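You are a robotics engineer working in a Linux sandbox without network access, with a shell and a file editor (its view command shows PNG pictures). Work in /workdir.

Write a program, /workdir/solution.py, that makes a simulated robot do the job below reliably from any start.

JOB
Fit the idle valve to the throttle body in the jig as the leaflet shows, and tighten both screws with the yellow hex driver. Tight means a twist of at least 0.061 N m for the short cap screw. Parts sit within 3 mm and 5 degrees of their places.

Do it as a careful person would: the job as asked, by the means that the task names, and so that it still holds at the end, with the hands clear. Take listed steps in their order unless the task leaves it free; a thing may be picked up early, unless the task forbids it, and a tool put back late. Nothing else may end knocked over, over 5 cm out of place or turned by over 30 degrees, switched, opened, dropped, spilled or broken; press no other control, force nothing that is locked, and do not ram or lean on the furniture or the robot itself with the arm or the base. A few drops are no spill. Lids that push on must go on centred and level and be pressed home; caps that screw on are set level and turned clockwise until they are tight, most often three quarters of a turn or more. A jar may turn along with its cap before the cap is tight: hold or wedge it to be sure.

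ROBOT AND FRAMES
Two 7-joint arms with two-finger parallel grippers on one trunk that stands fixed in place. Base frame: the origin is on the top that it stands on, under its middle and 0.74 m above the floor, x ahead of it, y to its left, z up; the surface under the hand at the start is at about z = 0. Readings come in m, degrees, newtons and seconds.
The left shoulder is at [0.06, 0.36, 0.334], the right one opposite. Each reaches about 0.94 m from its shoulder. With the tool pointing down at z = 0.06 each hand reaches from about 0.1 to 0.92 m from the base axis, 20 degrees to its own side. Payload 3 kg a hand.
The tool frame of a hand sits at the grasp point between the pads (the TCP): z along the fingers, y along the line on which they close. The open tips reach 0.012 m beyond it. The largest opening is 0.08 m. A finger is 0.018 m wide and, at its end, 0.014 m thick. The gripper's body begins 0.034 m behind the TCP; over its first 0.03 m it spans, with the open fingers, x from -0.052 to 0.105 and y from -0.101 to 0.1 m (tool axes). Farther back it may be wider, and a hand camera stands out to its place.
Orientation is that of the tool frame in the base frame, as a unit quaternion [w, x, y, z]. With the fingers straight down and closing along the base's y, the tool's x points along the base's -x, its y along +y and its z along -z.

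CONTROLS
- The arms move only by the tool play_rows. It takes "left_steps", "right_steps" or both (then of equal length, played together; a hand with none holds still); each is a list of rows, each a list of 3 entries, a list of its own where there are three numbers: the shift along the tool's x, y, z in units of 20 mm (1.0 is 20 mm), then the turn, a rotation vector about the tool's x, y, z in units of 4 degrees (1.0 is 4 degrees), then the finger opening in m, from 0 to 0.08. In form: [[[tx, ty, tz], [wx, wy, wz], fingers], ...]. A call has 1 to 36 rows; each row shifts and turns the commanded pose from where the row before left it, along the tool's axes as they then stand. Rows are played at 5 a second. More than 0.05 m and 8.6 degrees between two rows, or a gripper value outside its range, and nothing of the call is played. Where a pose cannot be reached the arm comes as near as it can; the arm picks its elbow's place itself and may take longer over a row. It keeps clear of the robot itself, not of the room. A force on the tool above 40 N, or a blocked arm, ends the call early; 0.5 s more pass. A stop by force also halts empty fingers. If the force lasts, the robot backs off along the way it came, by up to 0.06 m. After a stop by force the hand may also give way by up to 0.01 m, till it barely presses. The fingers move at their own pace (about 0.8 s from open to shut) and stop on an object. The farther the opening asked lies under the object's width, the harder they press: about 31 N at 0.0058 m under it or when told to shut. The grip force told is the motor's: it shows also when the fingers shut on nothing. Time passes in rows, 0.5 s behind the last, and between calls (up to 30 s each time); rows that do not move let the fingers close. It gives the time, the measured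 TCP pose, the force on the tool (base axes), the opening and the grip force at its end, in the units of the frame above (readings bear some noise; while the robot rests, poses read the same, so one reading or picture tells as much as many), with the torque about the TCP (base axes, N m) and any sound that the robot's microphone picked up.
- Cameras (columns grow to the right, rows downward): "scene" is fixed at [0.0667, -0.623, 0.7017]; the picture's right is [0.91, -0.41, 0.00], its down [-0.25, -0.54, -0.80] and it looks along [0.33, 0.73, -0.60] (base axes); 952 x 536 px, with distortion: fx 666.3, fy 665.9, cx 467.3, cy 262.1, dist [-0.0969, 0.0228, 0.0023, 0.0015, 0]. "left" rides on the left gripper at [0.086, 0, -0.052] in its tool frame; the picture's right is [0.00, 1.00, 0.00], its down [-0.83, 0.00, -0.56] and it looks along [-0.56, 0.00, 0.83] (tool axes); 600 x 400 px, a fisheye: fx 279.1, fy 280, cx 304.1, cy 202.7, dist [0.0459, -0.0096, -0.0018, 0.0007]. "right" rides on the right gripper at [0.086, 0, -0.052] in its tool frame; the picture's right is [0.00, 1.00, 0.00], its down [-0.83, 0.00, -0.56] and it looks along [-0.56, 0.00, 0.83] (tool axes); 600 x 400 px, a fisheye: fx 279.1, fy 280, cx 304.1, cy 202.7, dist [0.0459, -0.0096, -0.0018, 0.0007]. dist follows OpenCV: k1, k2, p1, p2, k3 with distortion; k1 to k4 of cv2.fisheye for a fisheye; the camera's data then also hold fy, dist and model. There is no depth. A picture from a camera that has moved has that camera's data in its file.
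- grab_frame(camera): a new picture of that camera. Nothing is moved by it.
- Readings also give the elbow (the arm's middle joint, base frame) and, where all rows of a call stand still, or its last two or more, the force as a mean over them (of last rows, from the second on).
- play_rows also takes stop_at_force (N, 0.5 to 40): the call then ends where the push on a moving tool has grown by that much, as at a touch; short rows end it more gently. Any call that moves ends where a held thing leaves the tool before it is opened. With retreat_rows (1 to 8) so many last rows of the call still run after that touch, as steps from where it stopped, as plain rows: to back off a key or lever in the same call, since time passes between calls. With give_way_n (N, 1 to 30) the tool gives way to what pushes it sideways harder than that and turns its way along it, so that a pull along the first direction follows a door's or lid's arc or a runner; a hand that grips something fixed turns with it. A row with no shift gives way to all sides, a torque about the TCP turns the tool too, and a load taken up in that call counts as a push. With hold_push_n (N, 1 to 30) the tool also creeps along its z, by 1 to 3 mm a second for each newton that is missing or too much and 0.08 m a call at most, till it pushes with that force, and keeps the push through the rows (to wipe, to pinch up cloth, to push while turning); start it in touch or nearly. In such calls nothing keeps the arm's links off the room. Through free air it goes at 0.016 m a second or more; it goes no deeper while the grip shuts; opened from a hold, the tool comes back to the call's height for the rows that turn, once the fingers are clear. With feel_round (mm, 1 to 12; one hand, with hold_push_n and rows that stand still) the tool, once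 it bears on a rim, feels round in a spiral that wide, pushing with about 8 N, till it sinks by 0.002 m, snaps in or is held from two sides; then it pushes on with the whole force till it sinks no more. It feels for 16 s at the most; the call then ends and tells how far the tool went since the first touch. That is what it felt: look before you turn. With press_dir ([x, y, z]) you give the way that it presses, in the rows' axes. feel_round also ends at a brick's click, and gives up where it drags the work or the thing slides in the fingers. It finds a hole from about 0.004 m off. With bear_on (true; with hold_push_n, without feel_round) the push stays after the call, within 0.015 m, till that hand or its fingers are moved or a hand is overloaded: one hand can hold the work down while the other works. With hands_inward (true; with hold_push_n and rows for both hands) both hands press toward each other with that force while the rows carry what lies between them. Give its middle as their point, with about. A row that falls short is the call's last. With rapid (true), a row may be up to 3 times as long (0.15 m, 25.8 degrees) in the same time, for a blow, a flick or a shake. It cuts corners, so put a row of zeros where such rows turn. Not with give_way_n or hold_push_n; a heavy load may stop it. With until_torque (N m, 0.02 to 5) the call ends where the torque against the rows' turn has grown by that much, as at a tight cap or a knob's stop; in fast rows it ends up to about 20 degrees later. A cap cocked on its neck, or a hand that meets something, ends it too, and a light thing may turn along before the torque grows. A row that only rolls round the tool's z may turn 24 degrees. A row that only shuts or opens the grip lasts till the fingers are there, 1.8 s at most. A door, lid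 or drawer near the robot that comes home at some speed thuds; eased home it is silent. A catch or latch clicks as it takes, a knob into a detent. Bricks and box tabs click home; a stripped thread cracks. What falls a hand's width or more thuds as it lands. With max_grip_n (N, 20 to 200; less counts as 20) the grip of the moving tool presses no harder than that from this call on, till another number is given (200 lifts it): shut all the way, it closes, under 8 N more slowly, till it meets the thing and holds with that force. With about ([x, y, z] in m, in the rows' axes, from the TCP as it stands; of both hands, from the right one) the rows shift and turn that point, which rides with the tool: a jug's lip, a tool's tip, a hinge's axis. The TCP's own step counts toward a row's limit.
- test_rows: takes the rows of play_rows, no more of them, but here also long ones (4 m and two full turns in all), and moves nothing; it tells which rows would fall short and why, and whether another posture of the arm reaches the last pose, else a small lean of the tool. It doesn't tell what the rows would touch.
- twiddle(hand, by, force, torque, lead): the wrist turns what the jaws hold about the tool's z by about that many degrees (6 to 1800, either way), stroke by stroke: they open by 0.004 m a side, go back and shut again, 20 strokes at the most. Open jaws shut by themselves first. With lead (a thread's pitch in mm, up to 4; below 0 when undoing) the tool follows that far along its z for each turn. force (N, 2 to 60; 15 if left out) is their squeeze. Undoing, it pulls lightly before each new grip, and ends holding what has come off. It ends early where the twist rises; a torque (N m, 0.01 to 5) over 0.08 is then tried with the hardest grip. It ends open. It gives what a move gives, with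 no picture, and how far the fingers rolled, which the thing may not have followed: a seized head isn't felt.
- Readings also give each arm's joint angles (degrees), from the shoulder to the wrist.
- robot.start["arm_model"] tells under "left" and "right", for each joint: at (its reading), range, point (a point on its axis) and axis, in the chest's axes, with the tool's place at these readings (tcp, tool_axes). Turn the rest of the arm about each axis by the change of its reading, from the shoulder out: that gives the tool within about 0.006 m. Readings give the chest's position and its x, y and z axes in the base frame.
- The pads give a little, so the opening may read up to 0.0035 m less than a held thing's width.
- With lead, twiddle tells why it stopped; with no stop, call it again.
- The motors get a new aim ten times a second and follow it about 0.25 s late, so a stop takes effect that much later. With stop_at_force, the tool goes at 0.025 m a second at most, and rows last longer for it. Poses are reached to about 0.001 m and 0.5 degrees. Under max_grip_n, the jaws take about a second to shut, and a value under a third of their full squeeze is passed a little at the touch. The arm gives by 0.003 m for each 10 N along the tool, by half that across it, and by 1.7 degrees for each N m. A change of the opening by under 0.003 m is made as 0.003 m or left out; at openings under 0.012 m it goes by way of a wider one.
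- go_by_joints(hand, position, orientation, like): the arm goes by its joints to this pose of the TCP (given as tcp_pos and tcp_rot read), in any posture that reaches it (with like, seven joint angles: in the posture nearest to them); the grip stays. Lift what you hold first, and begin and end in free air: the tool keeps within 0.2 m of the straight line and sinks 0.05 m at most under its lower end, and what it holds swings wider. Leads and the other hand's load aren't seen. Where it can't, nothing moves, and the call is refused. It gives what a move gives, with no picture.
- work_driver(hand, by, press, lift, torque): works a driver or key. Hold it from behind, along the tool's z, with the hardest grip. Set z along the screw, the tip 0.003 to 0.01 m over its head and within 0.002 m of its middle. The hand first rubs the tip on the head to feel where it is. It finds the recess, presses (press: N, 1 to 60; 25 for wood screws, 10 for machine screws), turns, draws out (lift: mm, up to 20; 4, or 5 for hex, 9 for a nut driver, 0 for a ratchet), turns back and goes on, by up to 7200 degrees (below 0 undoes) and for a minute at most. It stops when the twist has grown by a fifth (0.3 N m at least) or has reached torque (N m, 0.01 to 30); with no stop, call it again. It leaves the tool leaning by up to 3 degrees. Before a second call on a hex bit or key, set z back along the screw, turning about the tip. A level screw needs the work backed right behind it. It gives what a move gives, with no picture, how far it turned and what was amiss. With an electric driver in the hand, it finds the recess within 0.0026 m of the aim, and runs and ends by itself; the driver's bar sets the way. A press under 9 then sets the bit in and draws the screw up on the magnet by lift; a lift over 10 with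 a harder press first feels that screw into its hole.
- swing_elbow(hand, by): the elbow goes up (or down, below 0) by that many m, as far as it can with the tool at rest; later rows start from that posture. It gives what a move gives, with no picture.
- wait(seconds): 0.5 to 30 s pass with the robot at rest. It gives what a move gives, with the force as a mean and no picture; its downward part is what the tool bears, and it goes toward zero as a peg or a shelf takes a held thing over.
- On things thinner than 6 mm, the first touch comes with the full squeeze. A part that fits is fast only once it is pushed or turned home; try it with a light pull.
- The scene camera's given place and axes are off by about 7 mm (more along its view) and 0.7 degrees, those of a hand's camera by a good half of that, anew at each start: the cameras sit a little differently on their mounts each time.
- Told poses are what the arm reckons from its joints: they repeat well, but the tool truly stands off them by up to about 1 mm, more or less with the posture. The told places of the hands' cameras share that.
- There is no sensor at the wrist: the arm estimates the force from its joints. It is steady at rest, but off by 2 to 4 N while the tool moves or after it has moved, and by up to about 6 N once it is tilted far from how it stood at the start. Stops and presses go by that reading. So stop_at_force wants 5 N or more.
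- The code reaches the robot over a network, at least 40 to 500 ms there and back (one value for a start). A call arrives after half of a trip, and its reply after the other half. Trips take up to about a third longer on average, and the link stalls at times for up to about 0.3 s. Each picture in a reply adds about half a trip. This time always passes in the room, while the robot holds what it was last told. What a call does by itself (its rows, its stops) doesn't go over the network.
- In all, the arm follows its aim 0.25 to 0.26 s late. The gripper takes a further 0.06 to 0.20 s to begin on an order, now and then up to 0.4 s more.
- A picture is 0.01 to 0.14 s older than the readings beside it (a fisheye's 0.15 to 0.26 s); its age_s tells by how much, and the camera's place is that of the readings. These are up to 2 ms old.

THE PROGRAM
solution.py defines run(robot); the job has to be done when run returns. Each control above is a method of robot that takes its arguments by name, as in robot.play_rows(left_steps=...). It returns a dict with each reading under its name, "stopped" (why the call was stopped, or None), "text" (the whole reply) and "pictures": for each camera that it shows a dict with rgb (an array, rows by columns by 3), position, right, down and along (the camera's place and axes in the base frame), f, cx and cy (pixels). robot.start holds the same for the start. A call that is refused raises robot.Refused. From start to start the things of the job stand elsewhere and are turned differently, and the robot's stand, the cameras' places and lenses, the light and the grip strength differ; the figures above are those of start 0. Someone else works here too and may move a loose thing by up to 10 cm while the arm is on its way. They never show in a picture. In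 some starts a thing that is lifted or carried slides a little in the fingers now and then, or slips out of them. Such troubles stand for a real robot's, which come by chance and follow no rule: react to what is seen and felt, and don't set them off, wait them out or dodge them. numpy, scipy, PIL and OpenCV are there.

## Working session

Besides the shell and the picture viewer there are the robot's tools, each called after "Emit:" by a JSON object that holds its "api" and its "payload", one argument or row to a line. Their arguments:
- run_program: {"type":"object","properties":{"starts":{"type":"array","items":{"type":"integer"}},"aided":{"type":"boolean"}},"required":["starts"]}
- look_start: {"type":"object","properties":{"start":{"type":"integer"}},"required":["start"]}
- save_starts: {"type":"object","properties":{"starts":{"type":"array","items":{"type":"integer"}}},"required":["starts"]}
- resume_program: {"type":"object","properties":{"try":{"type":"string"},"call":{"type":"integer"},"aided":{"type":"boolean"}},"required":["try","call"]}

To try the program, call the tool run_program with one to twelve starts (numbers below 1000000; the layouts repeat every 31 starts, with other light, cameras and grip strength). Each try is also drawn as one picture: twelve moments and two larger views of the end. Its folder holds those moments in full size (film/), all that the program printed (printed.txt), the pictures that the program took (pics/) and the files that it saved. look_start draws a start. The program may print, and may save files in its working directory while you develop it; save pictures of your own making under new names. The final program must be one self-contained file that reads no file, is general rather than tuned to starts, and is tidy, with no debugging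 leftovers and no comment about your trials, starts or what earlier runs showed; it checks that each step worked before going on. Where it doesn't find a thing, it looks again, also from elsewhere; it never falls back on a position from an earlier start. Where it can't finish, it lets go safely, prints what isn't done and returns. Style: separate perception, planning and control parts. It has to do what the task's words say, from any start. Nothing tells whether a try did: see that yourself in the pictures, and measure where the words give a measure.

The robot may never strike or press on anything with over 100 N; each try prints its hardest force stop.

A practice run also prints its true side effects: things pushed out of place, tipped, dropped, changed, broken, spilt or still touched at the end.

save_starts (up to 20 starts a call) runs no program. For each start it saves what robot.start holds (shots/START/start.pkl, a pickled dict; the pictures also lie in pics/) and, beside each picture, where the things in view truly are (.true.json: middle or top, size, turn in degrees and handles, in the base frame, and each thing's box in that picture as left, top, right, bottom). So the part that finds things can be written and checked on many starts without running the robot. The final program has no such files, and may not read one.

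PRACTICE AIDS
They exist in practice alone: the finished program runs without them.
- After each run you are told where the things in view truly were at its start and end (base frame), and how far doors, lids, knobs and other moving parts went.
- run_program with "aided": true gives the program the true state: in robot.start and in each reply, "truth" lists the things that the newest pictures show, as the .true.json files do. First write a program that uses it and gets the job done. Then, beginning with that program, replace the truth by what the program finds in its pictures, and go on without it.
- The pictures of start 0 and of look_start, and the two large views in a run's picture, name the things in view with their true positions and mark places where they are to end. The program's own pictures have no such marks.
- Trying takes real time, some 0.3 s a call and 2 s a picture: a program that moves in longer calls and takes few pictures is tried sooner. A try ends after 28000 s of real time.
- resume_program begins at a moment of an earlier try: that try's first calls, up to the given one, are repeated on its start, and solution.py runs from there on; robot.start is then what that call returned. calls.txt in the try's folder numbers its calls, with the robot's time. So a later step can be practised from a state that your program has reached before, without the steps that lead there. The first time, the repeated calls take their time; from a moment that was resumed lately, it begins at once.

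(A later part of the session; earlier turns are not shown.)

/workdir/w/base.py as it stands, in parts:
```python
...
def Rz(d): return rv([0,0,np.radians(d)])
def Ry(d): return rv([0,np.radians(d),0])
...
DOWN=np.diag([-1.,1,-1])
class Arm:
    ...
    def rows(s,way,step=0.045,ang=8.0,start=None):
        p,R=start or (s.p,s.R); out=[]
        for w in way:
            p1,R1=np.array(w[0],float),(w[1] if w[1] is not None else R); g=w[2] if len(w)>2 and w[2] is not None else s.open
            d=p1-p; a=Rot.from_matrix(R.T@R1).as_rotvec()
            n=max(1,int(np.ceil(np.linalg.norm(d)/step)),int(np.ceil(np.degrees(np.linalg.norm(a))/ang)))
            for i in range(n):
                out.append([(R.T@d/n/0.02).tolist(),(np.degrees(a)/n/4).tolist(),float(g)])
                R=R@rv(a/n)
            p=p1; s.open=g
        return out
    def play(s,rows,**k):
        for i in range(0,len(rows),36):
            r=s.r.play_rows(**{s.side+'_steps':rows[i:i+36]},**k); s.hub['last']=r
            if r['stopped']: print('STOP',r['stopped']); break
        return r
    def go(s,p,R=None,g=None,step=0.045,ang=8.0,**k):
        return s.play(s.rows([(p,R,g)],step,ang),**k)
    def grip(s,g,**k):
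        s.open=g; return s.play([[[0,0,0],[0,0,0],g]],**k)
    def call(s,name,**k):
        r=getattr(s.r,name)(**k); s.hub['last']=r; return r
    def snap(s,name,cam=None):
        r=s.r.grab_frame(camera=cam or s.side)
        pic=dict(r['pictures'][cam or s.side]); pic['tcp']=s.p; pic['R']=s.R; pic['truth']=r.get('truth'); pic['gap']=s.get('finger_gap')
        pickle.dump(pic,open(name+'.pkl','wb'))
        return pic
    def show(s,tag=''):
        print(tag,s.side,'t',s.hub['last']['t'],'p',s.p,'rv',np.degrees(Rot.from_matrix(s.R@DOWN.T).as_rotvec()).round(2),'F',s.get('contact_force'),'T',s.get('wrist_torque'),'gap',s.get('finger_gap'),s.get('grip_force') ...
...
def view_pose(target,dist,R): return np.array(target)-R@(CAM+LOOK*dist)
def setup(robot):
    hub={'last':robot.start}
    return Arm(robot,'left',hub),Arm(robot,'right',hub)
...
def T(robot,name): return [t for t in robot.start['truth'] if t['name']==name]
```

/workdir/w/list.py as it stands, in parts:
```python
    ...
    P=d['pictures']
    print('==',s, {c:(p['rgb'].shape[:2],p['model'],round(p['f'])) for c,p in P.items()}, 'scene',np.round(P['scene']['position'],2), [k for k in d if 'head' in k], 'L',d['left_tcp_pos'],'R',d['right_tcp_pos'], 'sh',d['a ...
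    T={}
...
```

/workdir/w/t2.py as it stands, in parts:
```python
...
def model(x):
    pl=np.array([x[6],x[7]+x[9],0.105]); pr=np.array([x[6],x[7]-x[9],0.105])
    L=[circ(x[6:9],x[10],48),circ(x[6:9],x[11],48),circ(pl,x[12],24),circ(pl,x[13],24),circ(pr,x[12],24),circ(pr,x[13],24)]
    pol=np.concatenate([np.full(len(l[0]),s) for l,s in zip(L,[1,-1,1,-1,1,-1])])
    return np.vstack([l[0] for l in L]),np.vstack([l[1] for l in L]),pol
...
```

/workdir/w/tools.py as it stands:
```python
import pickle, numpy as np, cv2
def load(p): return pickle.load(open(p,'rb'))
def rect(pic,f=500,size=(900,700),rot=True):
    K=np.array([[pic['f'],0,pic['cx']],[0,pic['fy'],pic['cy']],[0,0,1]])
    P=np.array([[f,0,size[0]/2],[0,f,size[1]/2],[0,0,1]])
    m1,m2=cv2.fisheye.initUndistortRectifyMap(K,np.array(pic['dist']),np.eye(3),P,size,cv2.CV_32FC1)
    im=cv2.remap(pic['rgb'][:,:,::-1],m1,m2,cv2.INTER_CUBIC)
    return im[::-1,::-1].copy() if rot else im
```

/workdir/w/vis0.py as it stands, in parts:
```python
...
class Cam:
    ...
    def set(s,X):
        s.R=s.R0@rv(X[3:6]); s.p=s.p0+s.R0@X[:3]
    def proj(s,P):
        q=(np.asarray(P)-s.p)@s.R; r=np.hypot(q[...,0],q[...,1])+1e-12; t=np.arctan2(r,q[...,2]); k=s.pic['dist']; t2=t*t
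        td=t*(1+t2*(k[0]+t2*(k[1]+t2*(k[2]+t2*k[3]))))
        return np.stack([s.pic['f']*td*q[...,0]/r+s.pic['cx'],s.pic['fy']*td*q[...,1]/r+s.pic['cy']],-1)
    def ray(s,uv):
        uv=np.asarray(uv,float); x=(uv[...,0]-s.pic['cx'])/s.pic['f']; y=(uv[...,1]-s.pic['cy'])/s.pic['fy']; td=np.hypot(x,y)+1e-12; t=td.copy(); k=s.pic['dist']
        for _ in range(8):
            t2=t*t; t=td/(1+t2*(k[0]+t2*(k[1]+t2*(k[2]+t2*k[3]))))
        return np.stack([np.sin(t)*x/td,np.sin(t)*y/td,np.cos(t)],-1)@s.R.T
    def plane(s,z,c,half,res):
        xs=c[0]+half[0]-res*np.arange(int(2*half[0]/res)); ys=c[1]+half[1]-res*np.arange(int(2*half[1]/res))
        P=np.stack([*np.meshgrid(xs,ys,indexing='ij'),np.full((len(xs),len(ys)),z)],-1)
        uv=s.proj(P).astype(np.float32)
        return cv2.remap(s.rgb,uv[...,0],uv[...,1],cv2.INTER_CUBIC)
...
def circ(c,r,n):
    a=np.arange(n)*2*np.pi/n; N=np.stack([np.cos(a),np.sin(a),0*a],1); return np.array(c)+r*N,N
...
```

View /workdir/w/a.jpg

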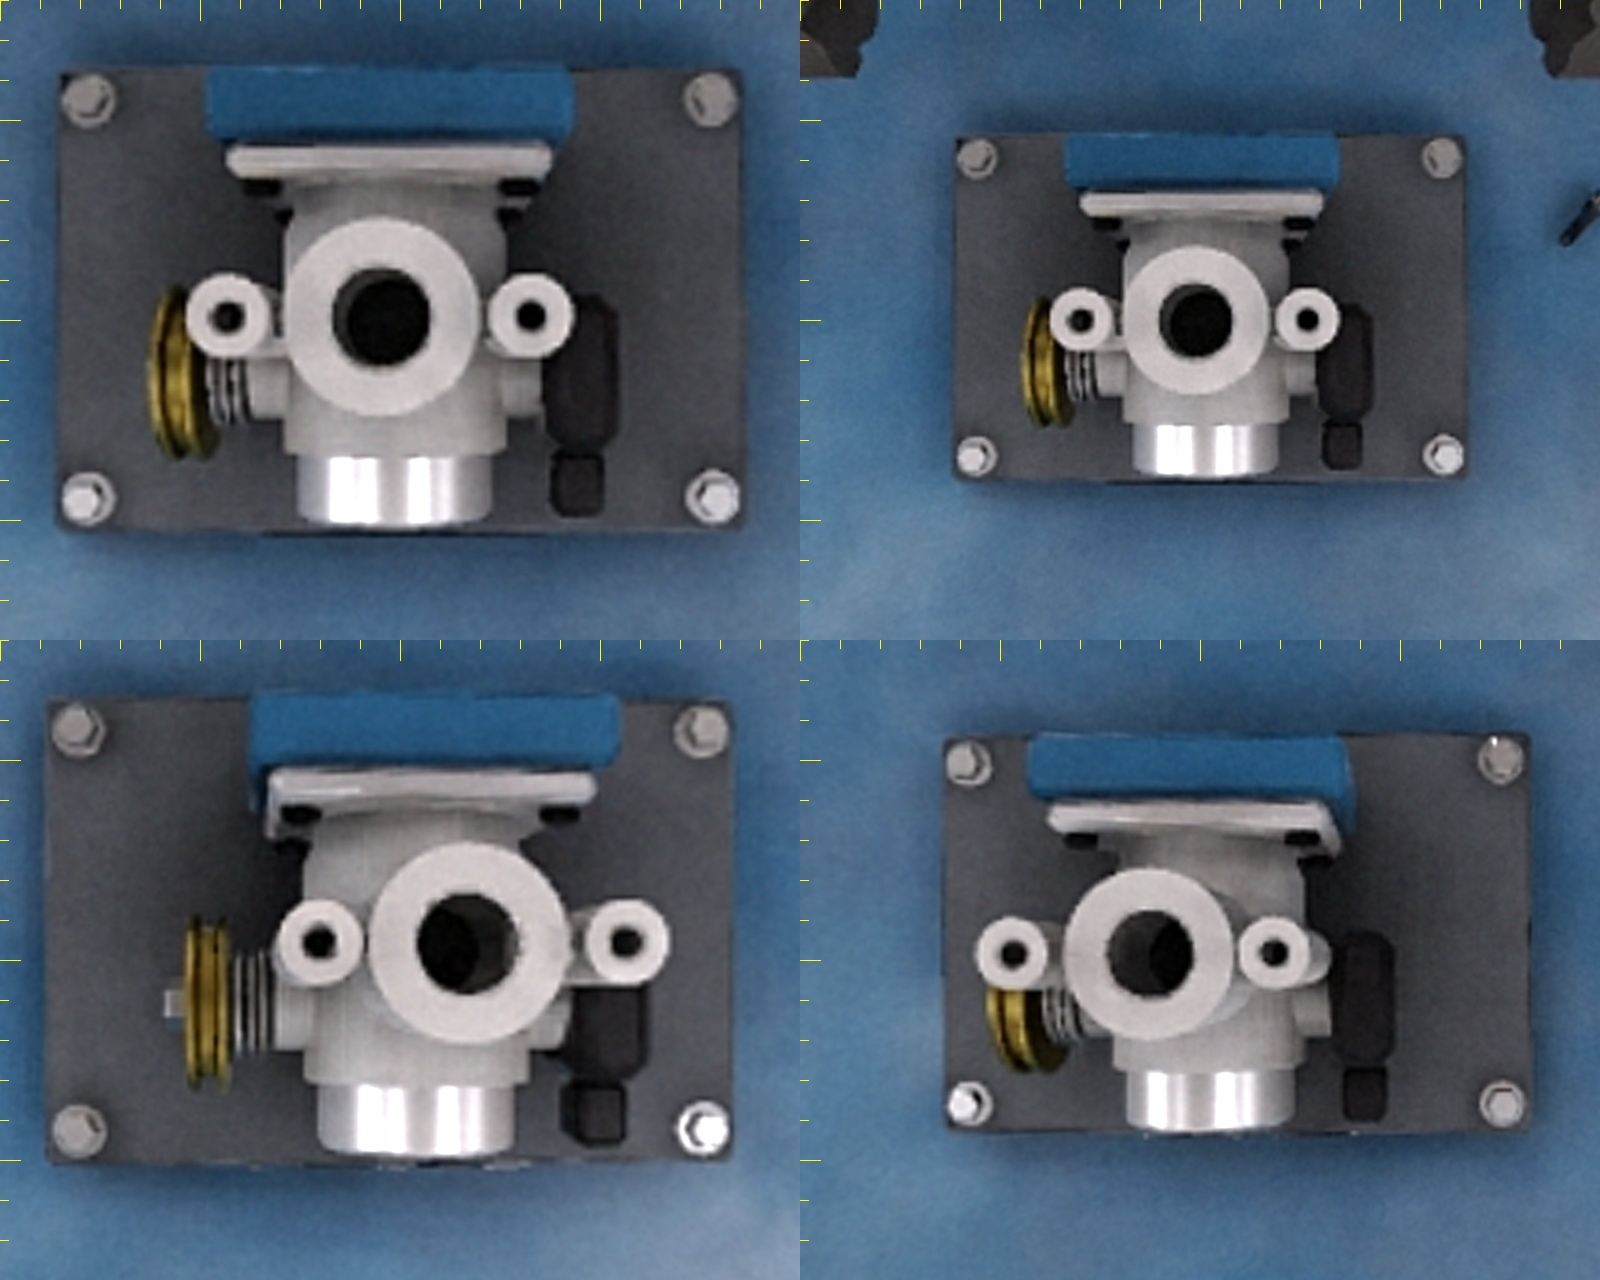

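```bash
cd /workdir; cat > w/e6.py <<'E'
def run(robot):
    L,Rr=setup(robot)
    c=np.array(T(robot,'small hex driver')[0]['centre']); J=np.array([c[0]-0.04,c[1]+0.26,0.1])
    Rr.go([0.4,-0.5,0.42],DOWN); Rr.go([0.25,-0.66,0.42],DOWN)
    for A,sg in ((L,1),(Rr,-1)):
        A.go([0.35,J[1]+0.1*sg,0.38],DOWN); k=0
        V=[(0,34,0.32,0,0),(0,34,0.2,0,0),(0,25,0.14,0,0),(0,0,0.15,0,0),(0,0,0.28,0,0),(-45,10,0.2,0,0),(-90,20,0.15,0,0),(-90,20,0.28,0,0),(-90,-5,0.2,0,0),(0,20,0.25,0,0.08),(45,10,0.2,0,0),(90,20,0.15,0,0),(90,20,0.28,0,0),(90,-5,0.2,0,0),(0,20,0.25,0,-0.08),(0,20,0.22,-0.08,0)]
        if sg>0: V+=[(0,30,0.13,-0.03,0.2),(0,0,0.15,-0.03,0.2),(60,0,0.15,-0.03,0.2),(0,30,0.2,-0.2,0)]
        else: V+=[(0,20,0.25,0,-0.2),(-90,-10,0.25,0.04,-0.26),(-90,-35,0.2,0.04,-0.26),(-45,-20,0.22,0.04,-0.26),(-90,0,0.15,-0.07,-0.17)]
        for yaw,tilt,d,dx,dy in V:
            R=Rz(yaw)@Ry(tilt)@DOWN
            p=view_pose(J+[dx,dy,0],d,R); A.go(p,R); A.go(p,R); A.snap(f'{A.side}{k:02d}'); k+=1
        A.go([0.35,J[1]+0.1*sg,0.38],DOWN); A.go([0.4,0.5*sg,0.42],DOWN); A.go([0.25,0.66*sg,0.42],DOWN); A.show('park')
    L.snap('scene','scene')
E
cat w/base.py w/e6.py > solution.py
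```

```text
(no output)
```

Emit:
{"api": "run_program", "payload": {
  "starts": [45,52],
  "aided": true
}}

```text
start 45: the program ran to its end; ended at 128 s after 134 calls; force stops 0; side effects: none; picture: runs/009_start45/film.png
truly, at the start (base frame, m): valve slide middle [0.204, 0.179, 0.012], turned -97.0 degrees; stepper motor middle [0.436, 0.093, 0.03], turned 83.0 degrees; retaining plate middle [0.29, 0.225, 0.016], turned -90.0 degrees; short cap screw middle [0.289, -0.245, 0.003], turned -80.0 degrees; short cap screw middle [0.354, -0.153, 0.003], turned -73.0 degrees; small hex driver middle [0.4, -0.235, 0.08], turned -90.0 degrees; idle valve leaflet middle [0.603, -0.022, 0.133], turned -93.0 degrees
truly, at the end (base frame, m): valve slide middle [0.204, 0.179, 0.012], turned -97.0 degrees; stepper motor middle [0.436, 0.093, 0.03], turned 83.0 degrees; retaining plate middle [0.29, 0.225, 0.016], turned -90.0 degrees; short cap screw middle [0.289, -0.245, 0.003], turned -80.0 degrees; short cap screw middle [0.354, -0.153, 0.003], turned -73.0 degrees
park left t 63.0 p [0.2486 0.6599 0.4203] rv [-0.23 -0.11  0.23] F [3.1, -0.4, 0.8] T [0.18, 0.21, 0.1] gap 0.0799 0.0 J [-142.4, 88.6, 134.0, 133.4, -55.2, 119.1, 1.3]
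park right t 127.9 p [ 0.2492 -0.6598  0.4226] rv [-0.46 -0.34 -0.34] F [0.3, 1.7, 1.7] T [-0.08, 0.14, -0.29] gap 0.0799 0.0 J [-141.8, 89.0, 134.6, 133.4, -55.7, 119.6, 1.6]

start 52: the program ran to its end; ended at 152 s after 134 calls; force stops 0; side effects: none; picture: runs/009_start52/film.png
truly, at the start (base frame, m): valve slide middle [0.342, 0.091, 0.024], turned -73.0 degrees; stepper motor middle [0.237, 0.047, 0.03], turned 36.0 degrees; retaining plate middle [0.29, 0.225, 0.016], turned -90.0 degrees; short cap screw middle [0.308, -0.296, 0.003], turned -157.0 degrees; short cap screw middle [0.258, -0.26, 0.003], turned -57.0 degrees; idle valve leaflet middle [0.54, 0.15, 0.133], turned -90.0 degrees; small hex driver middle [0.4, -0.235, 0.08], turned -90.0 degrees
truly, at the end (base frame, m): valve slide middle [0.342, 0.091, 0.024], turned -73.0 degrees; stepper motor middle [0.237, 0.047, 0.03], turned 36.0 degrees; retaining plate middle [0.29, 0.225, 0.016], turned -90.0 degrees; short cap screw middle [0.308, -0.296, 0.003], turned -157.0 degrees; short cap screw middle [0.258, -0.26, 0.003], turned -57.0 degrees
park left t 74.9 p [0.25   0.6602 0.4199] rv [-0.11 -0.11  0.  ] F [-0.1, -0.1, -0.8] T [0.0, 0.04, -0.19] gap 0.08 0.1 J [-142.4, 88.4, 133.9, 133.4, -55.3, 118.9, 0.9]
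park right t 151.9 p [ 0.2504 -0.6588  0.4199] rv [0. 0. 0.] F [0.3, -1.0, 0.9] T [0.23, -0.01, 0.03] gap 0.08 0.1 J [-141.8, 88.9, 134.1, 133.5, -55.5, 119.4, 1.5]
```

```bash
cd /workdir/w
cat > ba.py <<'E'
from vis0 import *
import sys,glob
from scipy.sparse import lil_matrix
def feats(c):
    # features on a rectified top view, mapped back to pixels
    res=0.0005*(c.p[2]/0.28); d=c.R[:,2]; ctr=c.p+d*(-c.p[2]/d[2])*0.6; half=(0.26*c.p[2]/0.28,)*2
    im=c.plane(0.02,ctr,half,res); g=cv2.cvtColor(im,cv2.COLOR_RGB2GRAY)
    kp,de=cv2.SIFT_create(1500,contrastThreshold=0.02).detectAndCompute(g,None)
    xy=np.array([k.pt for k in kp]); P=np.c_[ctr[0]+half[0]-res*xy[:,1],ctr[1]+half[1]-res*xy[:,0],np.full(len(xy),0.02)]
    uv=c.proj(P); ok=(uv[:,1]<270)&(uv[:,1]>5)&(np.hypot(uv[:,0]-304,uv[:,1]-202)<290)&(np.array([k.size for k in kp])*res<0.012)
    return uv[ok],de[ok]
def run(files):
    cams=[Cam(load(f)) for f in files]; F=[feats(c) for c in cams]; bf=cv2.BFMatcher(); M=[]
    for i in range(len(cams)):
        for j in range(i+1,len(cams)):
            m=[a for a,b in bf.knnMatch(F[i][1],F[j][1],k=2) if a.distance<0.7*b.distance]
            for a in m: M.append((i,j,*F[i][0][a.queryIdx],*F[j][0][a.trainIdx]))
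    M=np.array(M); I=M[:,0].astype(int);Jx=M[:,1].astype(int)
    base=dict(cams[0].pic)
    def res(x,mode):
        c0=cams[0]; c0.pic=dict(base); 
        if mode>=1: c0.pic['f']+=x[6]*1e3; c0.pic['fy']+=x[6]*1e3; c0.pic['cx']+=x[7]*1e3; c0.pic['cy']+=x[8]*1e3
        c0.R=np.eye(3); a=c0.ray(M[:,2:4]); b=c0.ray(M[:,4:6])
        for c in cams: c.set(x[:6])
        R=np.array([c.R for c in cams]); p=np.array([c.p for c in cams])
        if mode>=2: p=p+x[9:].reshape(-1,3)
        a=np.einsum('nij,nj->ni',R[I],a); b=np.einsum('nij,nj->ni',R[Jx],b); t=p[Jx]-p[I]; t/=np.linalg.norm(t,axis=1,keepdims=True)
        na=np.cross(t,a); nb=np.cross(t,b)
        e=(na*b).sum(1)/np.sqrt((na**2).sum(1)+(nb**2).sum(1))*279
        return np.r_[e,x[9:]/0.0005*0.5] if mode>=2 else e
    x=np.zeros(6)
    r=least_squares(res,x,args=(0,),loss='cauchy',f_scale=2,x_scale=1e-3); x=r.x
    k=np.abs(res(x,0))<2; M=M[k];I=I[k];Jx=Jx[k]
    for mode,n in((0,6),(1,9),(2,9+3*len(cams))):
        x=np.r_[x,np.zeros(n-len(x))]
        r=least_squares(res,x,args=(mode,),loss='cauchy',f_scale=0.4,x_scale=1e-3); x=r.x
        print(mode,len(M),'cost',round(r.cost,1),'med',np.median(np.abs(r.fun)).round(3),(x[:3]*1000).round(2),np.degrees(x[3:6]).round(2),(x[6:9]*1e3).round(2),(x[9:].reshape(-1,3).std(0)*1000).round(2) if mode==2 else '')
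        if mode==0: X0=x.copy()
    return X0
for s in (45,52):
    for h in('left','right'):
        print(s,h); np.save(f'X{s}{h}.npy',run(sorted(glob.glob(f'../runs/009_start{s}/{h}*.pkl'))))
E
python3 ba.py
```

```text
45 left
0 2895 cost 162.5 med 0.278 [3.65 0.06 0.58] [-0.32  0.03  0.36] [] 
1 2895 cost 161.4 med 0.28 [ 3.65 -0.08  1.42] [-0.24 -0.14  0.34] [-0.81 -0.83 -0.49] 
2 2895 cost 140.4 med 0.219 [3.49 0.04 1.14] [-0.21 -0.2   0.3 ] [-0.36 -1.32 -0.51] [0.22 0.3  0.48]
45 right
0 3660 cost 238.2 med 0.348 [2.87 3.01 5.35] [-0.49 -0.3  -0.04] [] 
1 3660 cost 237.6 med 0.343 [2.87 2.85 5.76] [-0.35 -0.14 -0.02] [-0.38  0.79 -0.83] 
2 3660 cost 169.3 med 0.211 [2.76 3.58 5.12] [-0.37 -0.33 -0.  ] [ 0.07 -0.09 -0.13] [0.35 0.39 0.74]
52 left
0 2949 cost 168.8 med 0.284 [-0.66 -1.94 -1.33] [-0.39  0.02  0.48] [] 
1 2949 cost 168.0 med 0.276 [-0.61 -2.15 -0.89] [-0.18 -0.06  0.47] [-0.41 -0.36 -1.14] 
2 2949 cost 147.4 med 0.222 [-0.28 -1.57 -1.53] [-0.33 -0.1   0.42] [ 0.1  -0.27 -0.04] [0.25 0.27 0.25]
52 right
0 3249 cost 170.7 med 0.265 [-0.69  2.61 -7.51] [-0.28  0.37  0.3 ] [] 
1 3249 cost 170.1 med 0.262 [-0.64  2.61 -7.74] [-0.15  0.25  0.28] [ 0.24 -0.54 -0.62] 
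2 3249 cost 154.7 med 0.214 [-0.48  2.94 -8.61] [-0.09  0.13  0.28] [ 1.08 -1.02 -0.62] [0.17 0.18 0.37]
```

```bash
cd /workdir/w; cat >> vis0.py <<'E'
def grid(im,half,res,step=0.01,gain=1.3):
    im=np.clip(np.ascontiguousarray(im).astype(float)*gain,0,255).astype(np.uint8)
    for k in range(-40,41):
        r=int(round((half[0]-k*step)/res)); q=int(round((half[1]-k*step)/res))
        cv2.line(im,(0,r),(8 if k%5 else 20,r),(255,255,0),1); cv2.line(im,(q,0),(q,8 if k%5 else 20),(255,255,0),1)
    return im
def cal(s,h,k): return Cam(load(f'../runs/009_start{s}/{h}{k:02d}.pkl'),np.load(f'X{s}{h}.npy'))
E
cat > t4.py <<'E'
from vis0 import *
J=np.array([0.36,0.025])
a=grid(cal(45,'left',16).plane(0.02,J+[-0.02,0.2],(0.1,0.1),0.0004),(0.1,0.1),0.0004)
b=grid(cal(45,'right',16).plane(0.02,J+[-0.02,-0.22],(0.1,0.1),0.0004),(0.1,0.1),0.0004)
c=rect(load('../runs/009_start45/right18.pkl'),f=520,size=(500,900))[200:700]
d=rect(load('../runs/009_start45/left19.pkl'),f=300,size=(500,700))[200:700]
cv2.imwrite('a.jpg',np.vstack([np.hstack([a,b])[:,:,::-1],np.hstack([c,d])]))
E
python3 t4.py
```

```text
(no output)
```

View /workdir/w/a.jpg

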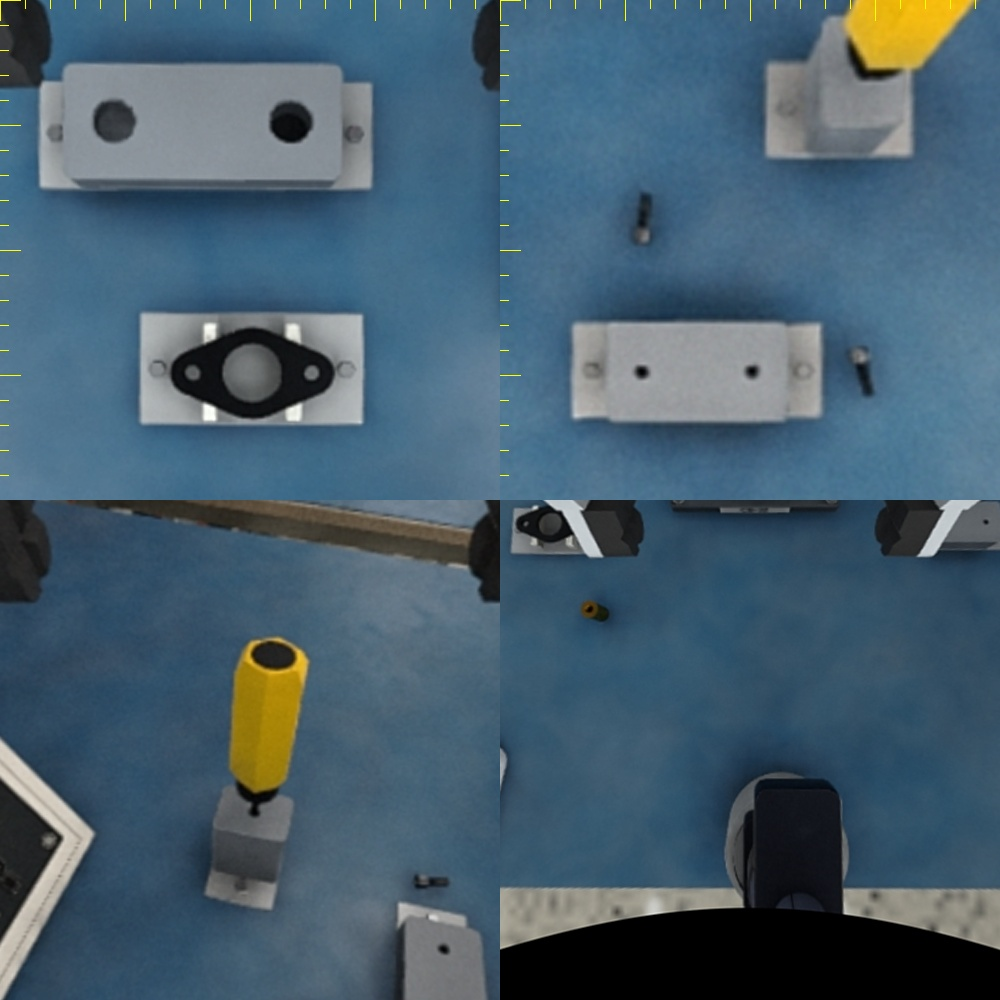

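```bash
cd /workdir/w; cat >> vis0.py <<'E'
def seg(a,b,n,m=0.12):
    a=np.array(a,float);b=np.array(b,float); t=np.linspace(m,1-m,n)[:,None]; d=(b-a)/np.linalg.norm(b-a); return a+t*(b-a),np.tile(d,(n,1))
def cat(L): return np.vstack([l[0] for l in L]),np.vstack([l[1] for l in L])
def rectm(x0,x1,y0,y1,z,n=16):
    C=[(x0,y0,z),(x1,y0,z),(x1,y1,z),(x0,y1,z)]; return cat([seg(C[i],C[(i+1)%4],n) for i in range(4)])
def circt(c,r,n=32):
    P,N=circ(c,r,n); return P,np.cross([0,0,1.],N)
def csearch(cam,P,T,span):
    if not hasattr(cam,'col'): cam.col=cv2.GaussianBlur(cam.rgb.astype(np.float32),(0,0),0.6)
    u=cam.proj(P); t=cam.proj(P+T*1e-4)-u; t/=np.linalg.norm(t,axis=1,keepdims=True); n=np.stack([-t[:,1],t[:,0]],1)
    s=np.arange(-span-1,span+1.01,0.25); pts=(u[:,None]+n[:,None]*s[None,:,None]).astype(np.float32)
    pr=cv2.remap(cam.col,pts[...,0],pts[...,1],cv2.INTER_CUBIC)
    g=np.linalg.norm(pr[:,4:]-pr[:,:-4],axis=2); ss=s[2:-2]
    k=g[:,1:-1].argmax(1)+1; i=np.arange(len(k)); a,b,c=g[i,k-1],g[i,k],g[i,k+1]
    d=ss[k]+0.25*np.clip(0.5*(a-c)/(a-2*b+c-1e-9),-1,1)
    ok=(u[:,1]<272)&(u[:,1]>5)&(np.hypot(u[:,0]-304,u[:,1]-202)<280)&(b>=a)&(b>=c)
    return u+n*d[:,None],n,b*ok
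def gfit(cams,model,x,spans=(4,3,2,1.5,1.5)):
    x=np.array(x,float)
    for span in spans:
        P,T=model(x); obs=[csearch(c,P,T,span) for c in cams]
        def res(x):
            P=model(x)[0]; return np.concatenate([((c.proj(P)-u)*n).sum(1)*np.clip(g/25,0,1) for c,(u,n,g) in zip(cams,obs)])
        x=least_squares(res,x,loss='cauchy',f_scale=0.4,x_scale=1e-3).x
    return x
E
cat > t5.py <<'E'
from vis0 import *
J=np.array([0.36,0.025,0])
for s in (45,52):
  for h in ('left','right'):
    cams=[cal(s,h,k) for k in range(20)]
    def R(name,x,ks=None):
        x=gfit([cams[k] for k in ks] if ks else cams,lambda x:(lambda m:(m[0]+J,m[1]))(rectm(*x)),np.array(x)/1000); print(' ',name,(x*1000).round(1))
    def C(name,x,ks=None):
        x=gfit([cams[k] for k in ks] if ks else cams,lambda x:circt(x[:3]+J,x[3]),np.array(x)/1000,(3,2,1.5,1)); print(' ',name,(x*1000).round(2))
    print(s,h); ks=list(range(16))
    R('base',[-52,63,-85,85,12],ks); C('boss',[0,0,101,16.3],ks); C('bore',[0,0,101,8.3],ks)
    for y in (24.5,-24.5): C('post',[0,y,105,6.6],ks); C('hole',[0,y,105,2.5],ks)
    if s==45:
        R('blue',[33,46,-34,34,78],ks)
        for a in(-44,55):
            for b in(-78,78): C('bolt',[a,b,13,6.5],ks)
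    if h=='left':
        ks=[0,4,7,9,12,16,17,18]
        R('block',[8,55,163,275,22],ks); R('blockfoot',[6,54,147,292,2],ks); R('rest',[-95,-46,152,248,2],ks); C('b1',[30,184,22,8.5],ks); C('b2',[30,255,22,8.5],ks)
        C('plate hole',[-70,200,18,12],ks); C('p1',[-70,224.5,18,3],ks); C('p2',[-70,175.5,18,3],ks)
    else:
        ks=[0,4,7,14,16,17,18,19]
        R('sblock',[-89,-49,-235,-163,20],ks); R('sfoot',[-90,-50,-253,-147,2],ks); R('stand',[24,56,-276,-244,45],ks); R('standfoot',[20,60,-292,-228,2],ks); C('cap',[40,-260,156,9],ks)
E
python3 t5.py
```

```text
45 left
  base [-50.1  64.4 -85.5  83.7  12.3]
  boss [  0.23  -1.05 102.99  16.1 ]
  bore [  0.19  -1.04 101.87   8.18]
  post [  0.37  23.03 107.02   6.58]
  hole [  0.25  23.02 106.33   2.42]
  post [  0.13 -25.11 106.97   6.6 ]
  hole [  0.08 -25.08 106.18   2.4 ]
  blue [ 34.   49.1 -36.2  33.8  72.7]
  bolt [-41.18 -77.1   13.94   6.41]
  bolt [-40.62  75.29  13.94   6.42]
  bolt [ 56.08 -77.47  13.66   6.44]
  bolt [56.58 75.05 13.72  6.36]
  block [  8.1  54.4 163.8 275.2  21.5]
  blockfoot [  7.6  56.8 147.7 291.    3.9]
  rest [-93.  -45.2 151.5 247.5   4.2]
  b1 [ 31.02 184.26  21.47   8.27]
  b2 [ 31.53 254.6   20.86   8.37]
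  plate hole [-69.01 199.45  18.01  11.65]
  p1 [-68.98 223.46  18.21   2.69]
  p2 [-69.1  175.42  18.37   2.67]
45 right
  base [-50.   63.9 -83.2  86.4   9.9]
  boss [  0.29   0.94 100.37  16.11]
  bore [ 0.28  0.97 99.2   8.13]
  post [  0.29  25.11 104.38   6.66]
  hole [  0.23  24.99 103.87   2.37]
  post [  0.36 -23.22 103.99   6.64]
  hole [  0.28 -23.2  103.13   2.38]
  blue [ 34.   48.8 -33.5  35.9  70.7]
  bolt [-41.7  -75.76  14.73   4.53]
  bolt [-40.89  77.12  12.19   6.39]
  bolt [ 56.53 -74.82  11.35   6.44]
  bolt [56.03 77.53 11.83  6.21]
  sblock [ -89.5  -49.5 -235.8 -162.3   18.7]
  sfoot [ -90.4  -49.4 -251.4 -146.1    1.4]
  stand [  20.5   60.5 -273.7 -243.9   48.7]
  standfoot [  20.6   61.3 -290.3 -228.3   -0.4]
  cap [  40.48 -259.04  155.62    8.61]
52 left
  base [-50.2  63.8 -84.6  85.   11.5]
  boss [  0.08   0.32 101.85  16.05]
  bore [  0.08   0.36 100.72   8.24]
  post [  0.09  24.41 105.82   6.53]
  hole [  0.06  24.44 105.11   2.49]
  post [  0.16 -23.76 105.86   6.54]
  hole [  0.03 -23.64 105.2    2.49]
  block [  6.7  52.4 164.8 275.7  21.3]
  blockfoot [  6.4  54.8 149.  291.8   3.2]
  rest [-93.9 -46.4 152.4 248.    3.5]
  b1 [ 29.55 185.17  20.98   8.27]
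  b2 [ 29.6  255.34  20.66   8.36]
  plate hole [-70.08 200.12  17.05  11.58]
  p1 [-70.11 224.05  17.41   2.52]
  p2 [-70.01 176.21  17.31   2.62]
52 right
  base [-50.8  63.2 -85.   84.7  10. ]
  boss [ -0.49  -0.18 100.37  16.1 ]
  bore [-0.55 -0.15 99.4   8.14]
  post [ -0.49  23.94 104.33   6.59]
  hole [ -0.54  23.88 103.57   2.37]
  post [ -0.41 -24.28 104.3    6.6 ]
  hole [ -0.58 -24.22 103.66   2.36]
  sblock [ -90.3  -50.4 -237.  -163.9   19.4]
  sfoot [ -91.5  -50.2 -252.5 -147.7    2.6]
  stand [  19.7   59.6 -275.1 -245.2   49.1]
  standfoot [  19.4   59.9 -291.1 -229.2    1.2]
  cap [  39.8  -260.05  155.79    8.5 ]
```

```bash
cd /workdir
python3 - <<'E'
s=open('/workdir/w/base.py').read()
s=s.replace("        p,R=start or (s.p,s.R); out=[]","        p,R=start or s.cmd; out=[]")
s=s.replace("s.n=0\n","s.n=0; s.cmd=(s.p,s.R)\n")
s=s.replace("            p=p1; s.open=g\n","            p=p1; s.open=g\n        s.cmd=(p,R)\n")
s=s.replace("print('STOP',r['stopped']); break","print('STOP',r['stopped'][:110]); s.cmd=(s.p,s.R); break")
s=s.replace("s.hub['last']=r; return r","s.hub['last']=r; s.cmd=(s.p,s.R); return r")
s+='''
def short(r): print('   >>',[l for l in r['text'].split('\\n') if not any(k in l for k in('_tcp','_force','_torque','_gap','angles','_elbow','chest','t: 1','t: 2','allow','mean force','stopped in row'))])
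STILL=lambda g,n:[[[0,0,0],[0,0,0],g]]*n
Z=np.array([0,0,1.])
def tr(A,name): print('   truth',[(t['centre'],t['tilt'],t['yaw']) for t in A.r.grab_frame(camera=A.side)['truth'] if name in t['name']])
'''
open('/workdir/w/base.py','w').write(s)
E
cat > w/e7.py <<'E'
def run(robot):
    L,Rr=setup(robot)
    J=np.array([0.36,-0.175,0.0])
    al=30; R=Rz(-20)@Ry(al)@DOWN; head=np.array([0.2365,-0.0697,0.0042]); h=np.array([-0.0043,0,0.0105])
    p=head-R@h
    L.go([0.3,-0.07,0.2],DOWN,0.02); L.go(p+Z*0.08,R); L.go(p+Z*0.01,R); L.go(p,R,step=0.003); L.show('at'); L.snap('a_open')
    L.grip(0); L.show('grip'); L.snap('a_held'); L.go(p+Z*0.03,R,step=0.01); L.show('lift'); L.snap('a_lift'); L.go(p+Z*0.18,R)
    Rp=Rz(-90)@Ry(al-84)@DOWN
    def at(z): return J+[0,0.024,z+0.0185]-Rp@h
    L.go(at(0.17),Rp); L.go(at(0.113),Rp); L.show('over'); L.snap('a_over'); tr(L,'screw')
    r=L.go(at(0.1015),Rp,step=0.002,stop_at_force=5); L.show('down'); L.snap('a_down'); tr(L,'screw')
    L.grip(0.016); tr(L,'screw'); L.go(L.cmd[0]-Rp[:,2]*0.03,Rp,step=0.01); L.snap('a_back'); L.go(J+[0,0.1,0.22],Rz(-90)@DOWN); L.go(J+[0,0.024,0.18],Rz(-90)@DOWN); L.snap('a_done'); tr(L,'screw'); tr(L,'plate')
E
cat w/base.py w/e7.py > solution.py
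cat > w/show.py <<'E'
import sys
from tools import *
d=sys.argv[1]; N=sys.argv[2].split(','); x0,x1,y0,y1=map(int,sys.argv[3].split(',')) if len(sys.argv)>3 else (200,400,30,230); k=float(sys.argv[4]) if len(sys.argv)>4 else 2
ims=[np.clip(load(f'../runs/{d}/{n}.pkl')['rgb'][::-1,::-1,::-1][y0:y1,x0:x1]*1.5,0,255).astype(np.uint8) for n in N]
w=3 if len(ims)>4 else len(ims)
while len(ims)%w: ims.append(0*ims[0])
cv2.imwrite('a.jpg',cv2.resize(np.vstack([np.hstack(ims[i:i+w]) for i in range(0,len(ims),w)]),None,fx=k,fy=k,interpolation=cv2.INTER_CUBIC),[1,92])
E
```

```text
(no output)
```

Emit:
{"api": "resume_program", "payload": {
  "try": "007_start47",
  "call": 58,
  "aided": true
}}

```text
start 47: the program ran to its end; ended at 133 s after 26 calls; force stops 0; side effects: none; picture: runs/010_start47/film.png
truly, at the start (base frame, m): valve slide middle [0.249, 0.115, 0.012], turned -99.0 degrees; stepper motor middle [0.383, 0.178, 0.03], turned 66.0 degrees; retaining plate middle [0.29, 0.025, 0.016], turned -90.0 degrees; short cap screw middle [0.229, -0.067, 0.003], turned 61.0 degrees; short cap screw middle [0.397, -0.302, 0.003], turned 69.0 degrees; small hex driver middle [0.4, -0.435, 0.08], turned -90.0 degrees; idle valve leaflet middle [0.608, -0.119, 0.133], turned -88.0 degrees
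truly, at the end (base frame, m): stepper motor middle [0.36, -0.175, 0.117], turned 70.0 degrees; retaining plate middle [0.36, -0.175, 0.107], turned -89.0 degrees; short cap screw middle [0.36, -0.151, 0.108], turned -47.0 degrees; short cap screw middle [0.397, -0.302, 0.003], turned 69.0 degrees; idle valve leaflet middle [0.608, -0.119, 0.133], turned -88.0 degrees; small hex driver middle [0.4, -0.435, 0.08], turned -90.0 degrees
at left t 107.6 p [ 0.2384 -0.0701  0.0154] rv [  5.12  29.46 -19.45] F [-2.1, 0.8, 1.6] T [0.0, -0.07, 0.0] gap 0.0198 0.3 J [25.5, 39.0, 34.1, 125.4, -4.1, 45.3, 41.5]
grip left t 109.2 p [ 0.2385 -0.0703  0.0154] rv [  5.24  29.46 -19.45] F [-2.1, 1.3, 2.5] T [-0.05, -0.08, 0.02] gap 0.0072 21.3 J [25.6, 39.0, 34.1, 125.4, -4.1, 45.3, 41.5]
lift left t 110.9 p [ 0.2387 -0.0702  0.0444] rv [  5.12  29.46 -19.45] F [-2.3, 1.4, -1.9] T [-0.04, -0.05, 0.07] gap 0.0072 21.0 J [23.8, 34.8, 36.4, 126.7, -2.0, 48.1, 41.0]
over left t 119.0 p [ 0.3605 -0.1396  0.1339] rv [-41.95 -42.22 -82.6 ] F [-1.1, 2.5, 2.1] T [-0.12, -0.2, 0.05] gap 0.0072 20.9 J [-10.9, 56.3, 63.4, 140.7, 1.2, -23.9, -67.4]
   truth [([0.36, -0.151, 0.123], 1, -47.0), ([0.397, -0.302, 0.003], 84, 69.0)]
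STOP stopped in row 6 (left hand): the force on the tool changed by as much as was asked; the commanded pose now li
down left t 122.0 p [ 0.3598 -0.1399  0.1233] rv [-42.   -42.13 -82.69] F [0.1, 2.7, 3.2] T [0.03, -0.04, 0.12] gap 0.0072 20.8 J [-10.0, 57.8, 62.1, 140.2, 0.4, -24.7, -67.9]
   truth [([0.36, -0.151, 0.113], 1, -47.0), ([0.397, -0.302, 0.003], 84, 69.0)]
   truth [([0.36, -0.151, 0.108], 0, -47.0), ([0.397, -0.302, 0.003], 84, 69.0)]
   truth [([0.36, -0.151, 0.108], 0, -47.0), ([0.397, -0.302, 0.003], 84, 69.0)]
   truth [([0.36, -0.175, 0.107], 0, -89.0)]
```

```bash
cd /workdir/w; python3 show.py 010_start47 a_open,a_held,a_over,a_down,a_back,a_done 210,390,40,220 2.6
```

```text
(no output)
```

View /workdir/w/a.jpg

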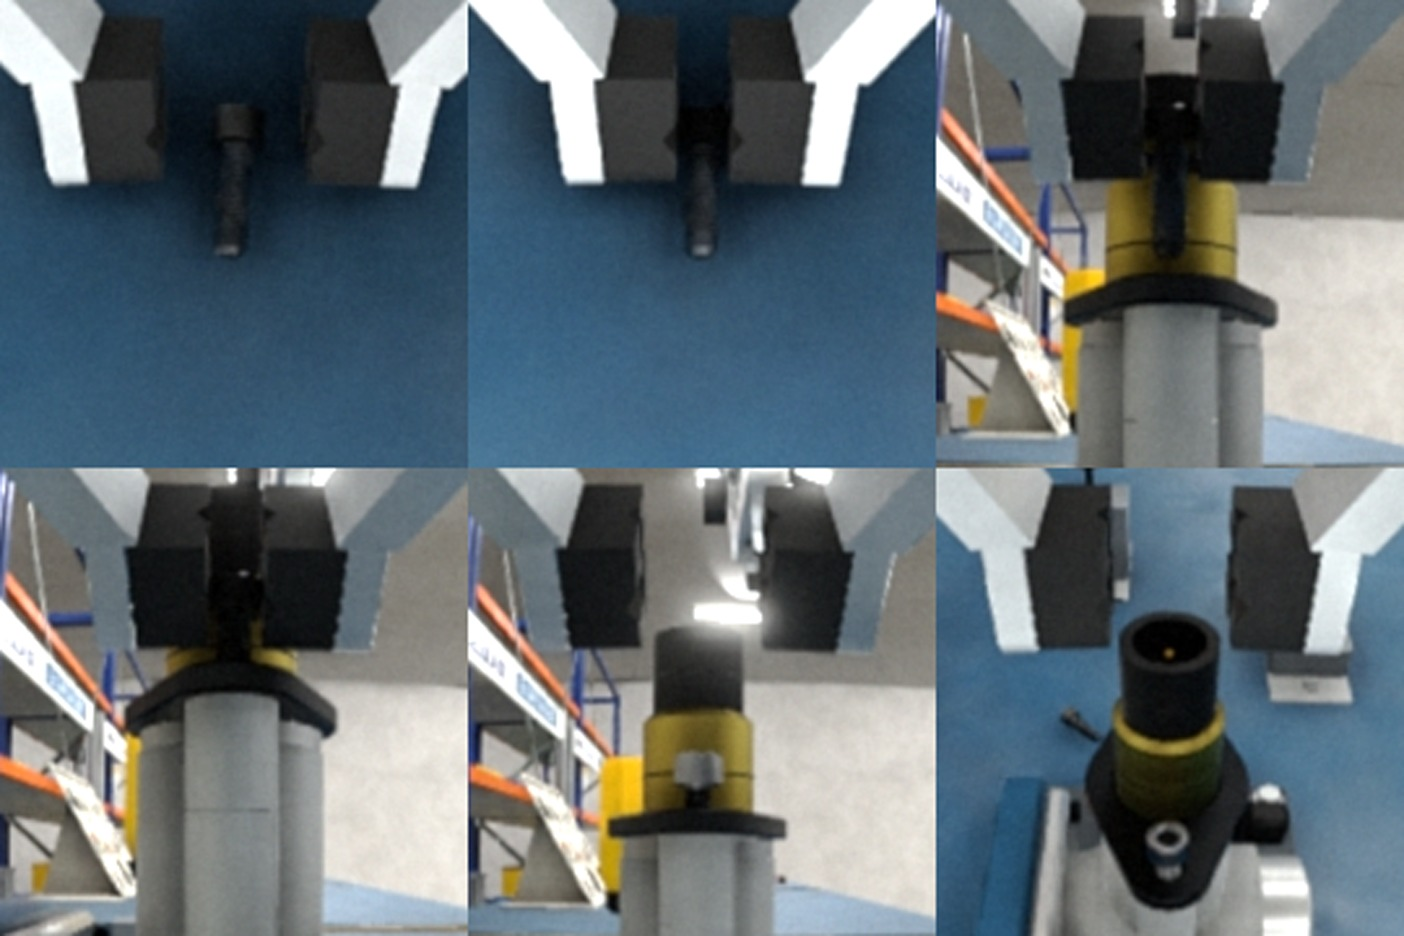

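```bash
cd /workdir; tail -2 runs/010_start47/calls.txt
cat > w/e8.py <<'E'
def run(robot):
    L,Rr=setup(robot)
    J=np.array([0.36,-0.175,0.0]); D=np.array([0.4,-0.435,0])
    L.go([0.35,0.1,0.3]); L.go([0.35,0.3,0.36],DOWN)
    R=Rz(-90)@DOWN
    Rr.go([0.4,-0.5,0.36],DOWN,0.05); Rr.go(D+Z*0.2,R); Rr.show('hover'); Rr.snap('d_hover'); Rr.go(D+Z*0.128,R,step=0.02); Rr.snap('d_open'); Rr.grip(0); Rr.show('grip'); Rr.snap('d_held')
    Rr.go(D+Z*0.19,R,step=0.02); Rr.go(D+Z*0.29,R); Rr.snap('d_air'); S=J+[0,0.024,0]
    Rr.go(S+Z*0.29,R); Rr.go(S+Z*(0.1185+0.124+0.005),R); Rr.show('over'); Rr.snap('d_over'); tr(Rr,'driver')
    for i in range(2):
        r=Rr.call('work_driver',hand='right',by=3600,press=10,lift=5,torque=0.09); print(r['text'][r['text'].find('right_tcp'):]); print([k for k in r]); Rr.snap(f'd_work{i}'); tr(Rr,'driver'); tr(Rr,'screw')
        if r['stopped']: break
    Rr.go(Rr.p+Z*0.04,step=0.01); Rr.snap('d_up')
E
cat w/base.py w/e8.py > solution.py
```

```text
83 132.1 s grab_frame
84 132.5 s grab_frame
```

Emit:
{"api": "resume_program", "payload": {
  "try": "010_start47",
  "call": 84,
  "aided": true
}}

```text
start 47: the program ran to its end; ended at 222 s after 22 calls; force stops 0; side effects: idle driver is still touched; picture: runs/011_start47/film.png
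truly, at the start (base frame, m): valve slide middle [0.249, 0.115, 0.012], turned -99.0 degrees; stepper motor middle [0.383, 0.178, 0.03], turned 66.0 degrees; retaining plate middle [0.29, 0.025, 0.016], turned -90.0 degrees; short cap screw middle [0.229, -0.067, 0.003], turned 61.0 degrees; short cap screw middle [0.397, -0.302, 0.003], turned 69.0 degrees; small hex driver middle [0.4, -0.435, 0.08], turned -90.0 degrees; idle valve leaflet middle [0.608, -0.119, 0.133], turned -88.0 degrees
truly, at the end (base frame, m): stepper motor middle [0.36, -0.175, 0.117], turned 70.0 degrees; retaining plate middle [0.36, -0.175, 0.107], turned -89.0 degrees; short cap screw middle [0.36, -0.151, 0.108], turned -51.0 degrees; short cap screw middle [0.397, -0.302, 0.003], turned 69.0 degrees; small hex driver middle [0.359, -0.154, 0.235], turned 97.0 degrees; idle valve leaflet middle [0.608, -0.119, 0.133], turned -88.0 degrees
hover right t 144.3 p [ 0.3995 -0.4347  0.2013] rv [  0.38  -0.   -90.16] F [-0.9, -0.4, -0.2] T [0.08, -0.08, 0.12] gap 0.05 0.1 J [-23.3, -22.8, 12.2, 163.9, 7.9, 38.5, 72.0]
grip right t 148.7 p [ 0.4005 -0.4345  0.1296] rv [  0.25   0.13 -89.84] F [-1.4, 0.0, 4.4] T [-0.01, 0.2, 0.05] gap 0.027 21.4 J [-24.6, -8.5, 13.6, 165.5, 5.8, 22.9, 73.4]
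over right t 155.4 p [ 0.3604 -0.1508  0.2478] rv [ -0.    -0.13 -90.  ] F [-0.9, -0.5, -0.5] T [0.16, -0.02, 0.12] gap 0.0266 21.4 J [-3.9, -31.9, 40.4, 156.8, 25.8, 51.5, 105.3]
   truth [([0.36, -0.151, 0.198], 0, -90.0)]
right_tcp_pos: [0.3597, -0.154, 0.244]
right_tcp_rot: [0.009, 0.746, -0.666, 0.004]
right_contact_force: [-0.5, -0.6, -0.3]
right_mean force: [-1.24, -0.3, 3.02]
right_wrist_torque: [0.08, -0.03, -0.02]
right_finger_gap: 0.0266
right_grip_force: 20.9
right_joint angles: [31.3, -24.7, 3.5, 157.9, 1.1, 47.7, -62.7]
right_elbow: [0.0082, -0.3849, 0.6561]
chest position: [-0.0001, -0.0001, 0.3339]
chest axes: [[1.0, 0.0, 0.0], [0.0, 1.0, 0.0], [0.0, 0.0, 1.0]]
turned: 0.0
stopped: the bit has found no recess
['stopped', 'text', 't', 'left_tcp_pos', 'left_tcp_rot', 'left_contact_force', 'left_mean force', 'left_wrist_torque', 'left_finger_gap', 'left_grip_force', 'left_joint angles', 'left_elbow', 'right_tcp_pos', 'right_tcp_rot', 'right_contact_force', 'right_mean force', 'right_wrist_torque', 'right_finger_gap', 'right_grip_force', 'right_joint angles', 'right_elbow', 'chest position', 'chest axes', 'turned', 'truth', 'pictures']
   truth [([0.359, -0.154, 0.195], 2, 97.0)]
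   truth [([0.36, -0.151, 0.108], 0, -51.0), ([0.397, -0.302, 0.003], 84, 69.0)]
```

```bash
cd /workdir/w; tail -12 ../runs/011_start47/calls.txt; python3 show.py 011_start47 d_hover,d_open,d_air,d_over,d_work0,d_up 200,400,30,330 1.8
```

```text
95 151.9 s play_rows
96 152.2 s grab_frame
97 154.4 s play_rows
98 155.4 s play_rows
99 155.6 s grab_frame
100 156.0 s grab_frame
101 219.2 s work_driver
102 219.4 s grab_frame
103 219.8 s grab_frame
104 220.1 s grab_frame
105 221.8 s play_rows
106 222.1 s grab_frame
```

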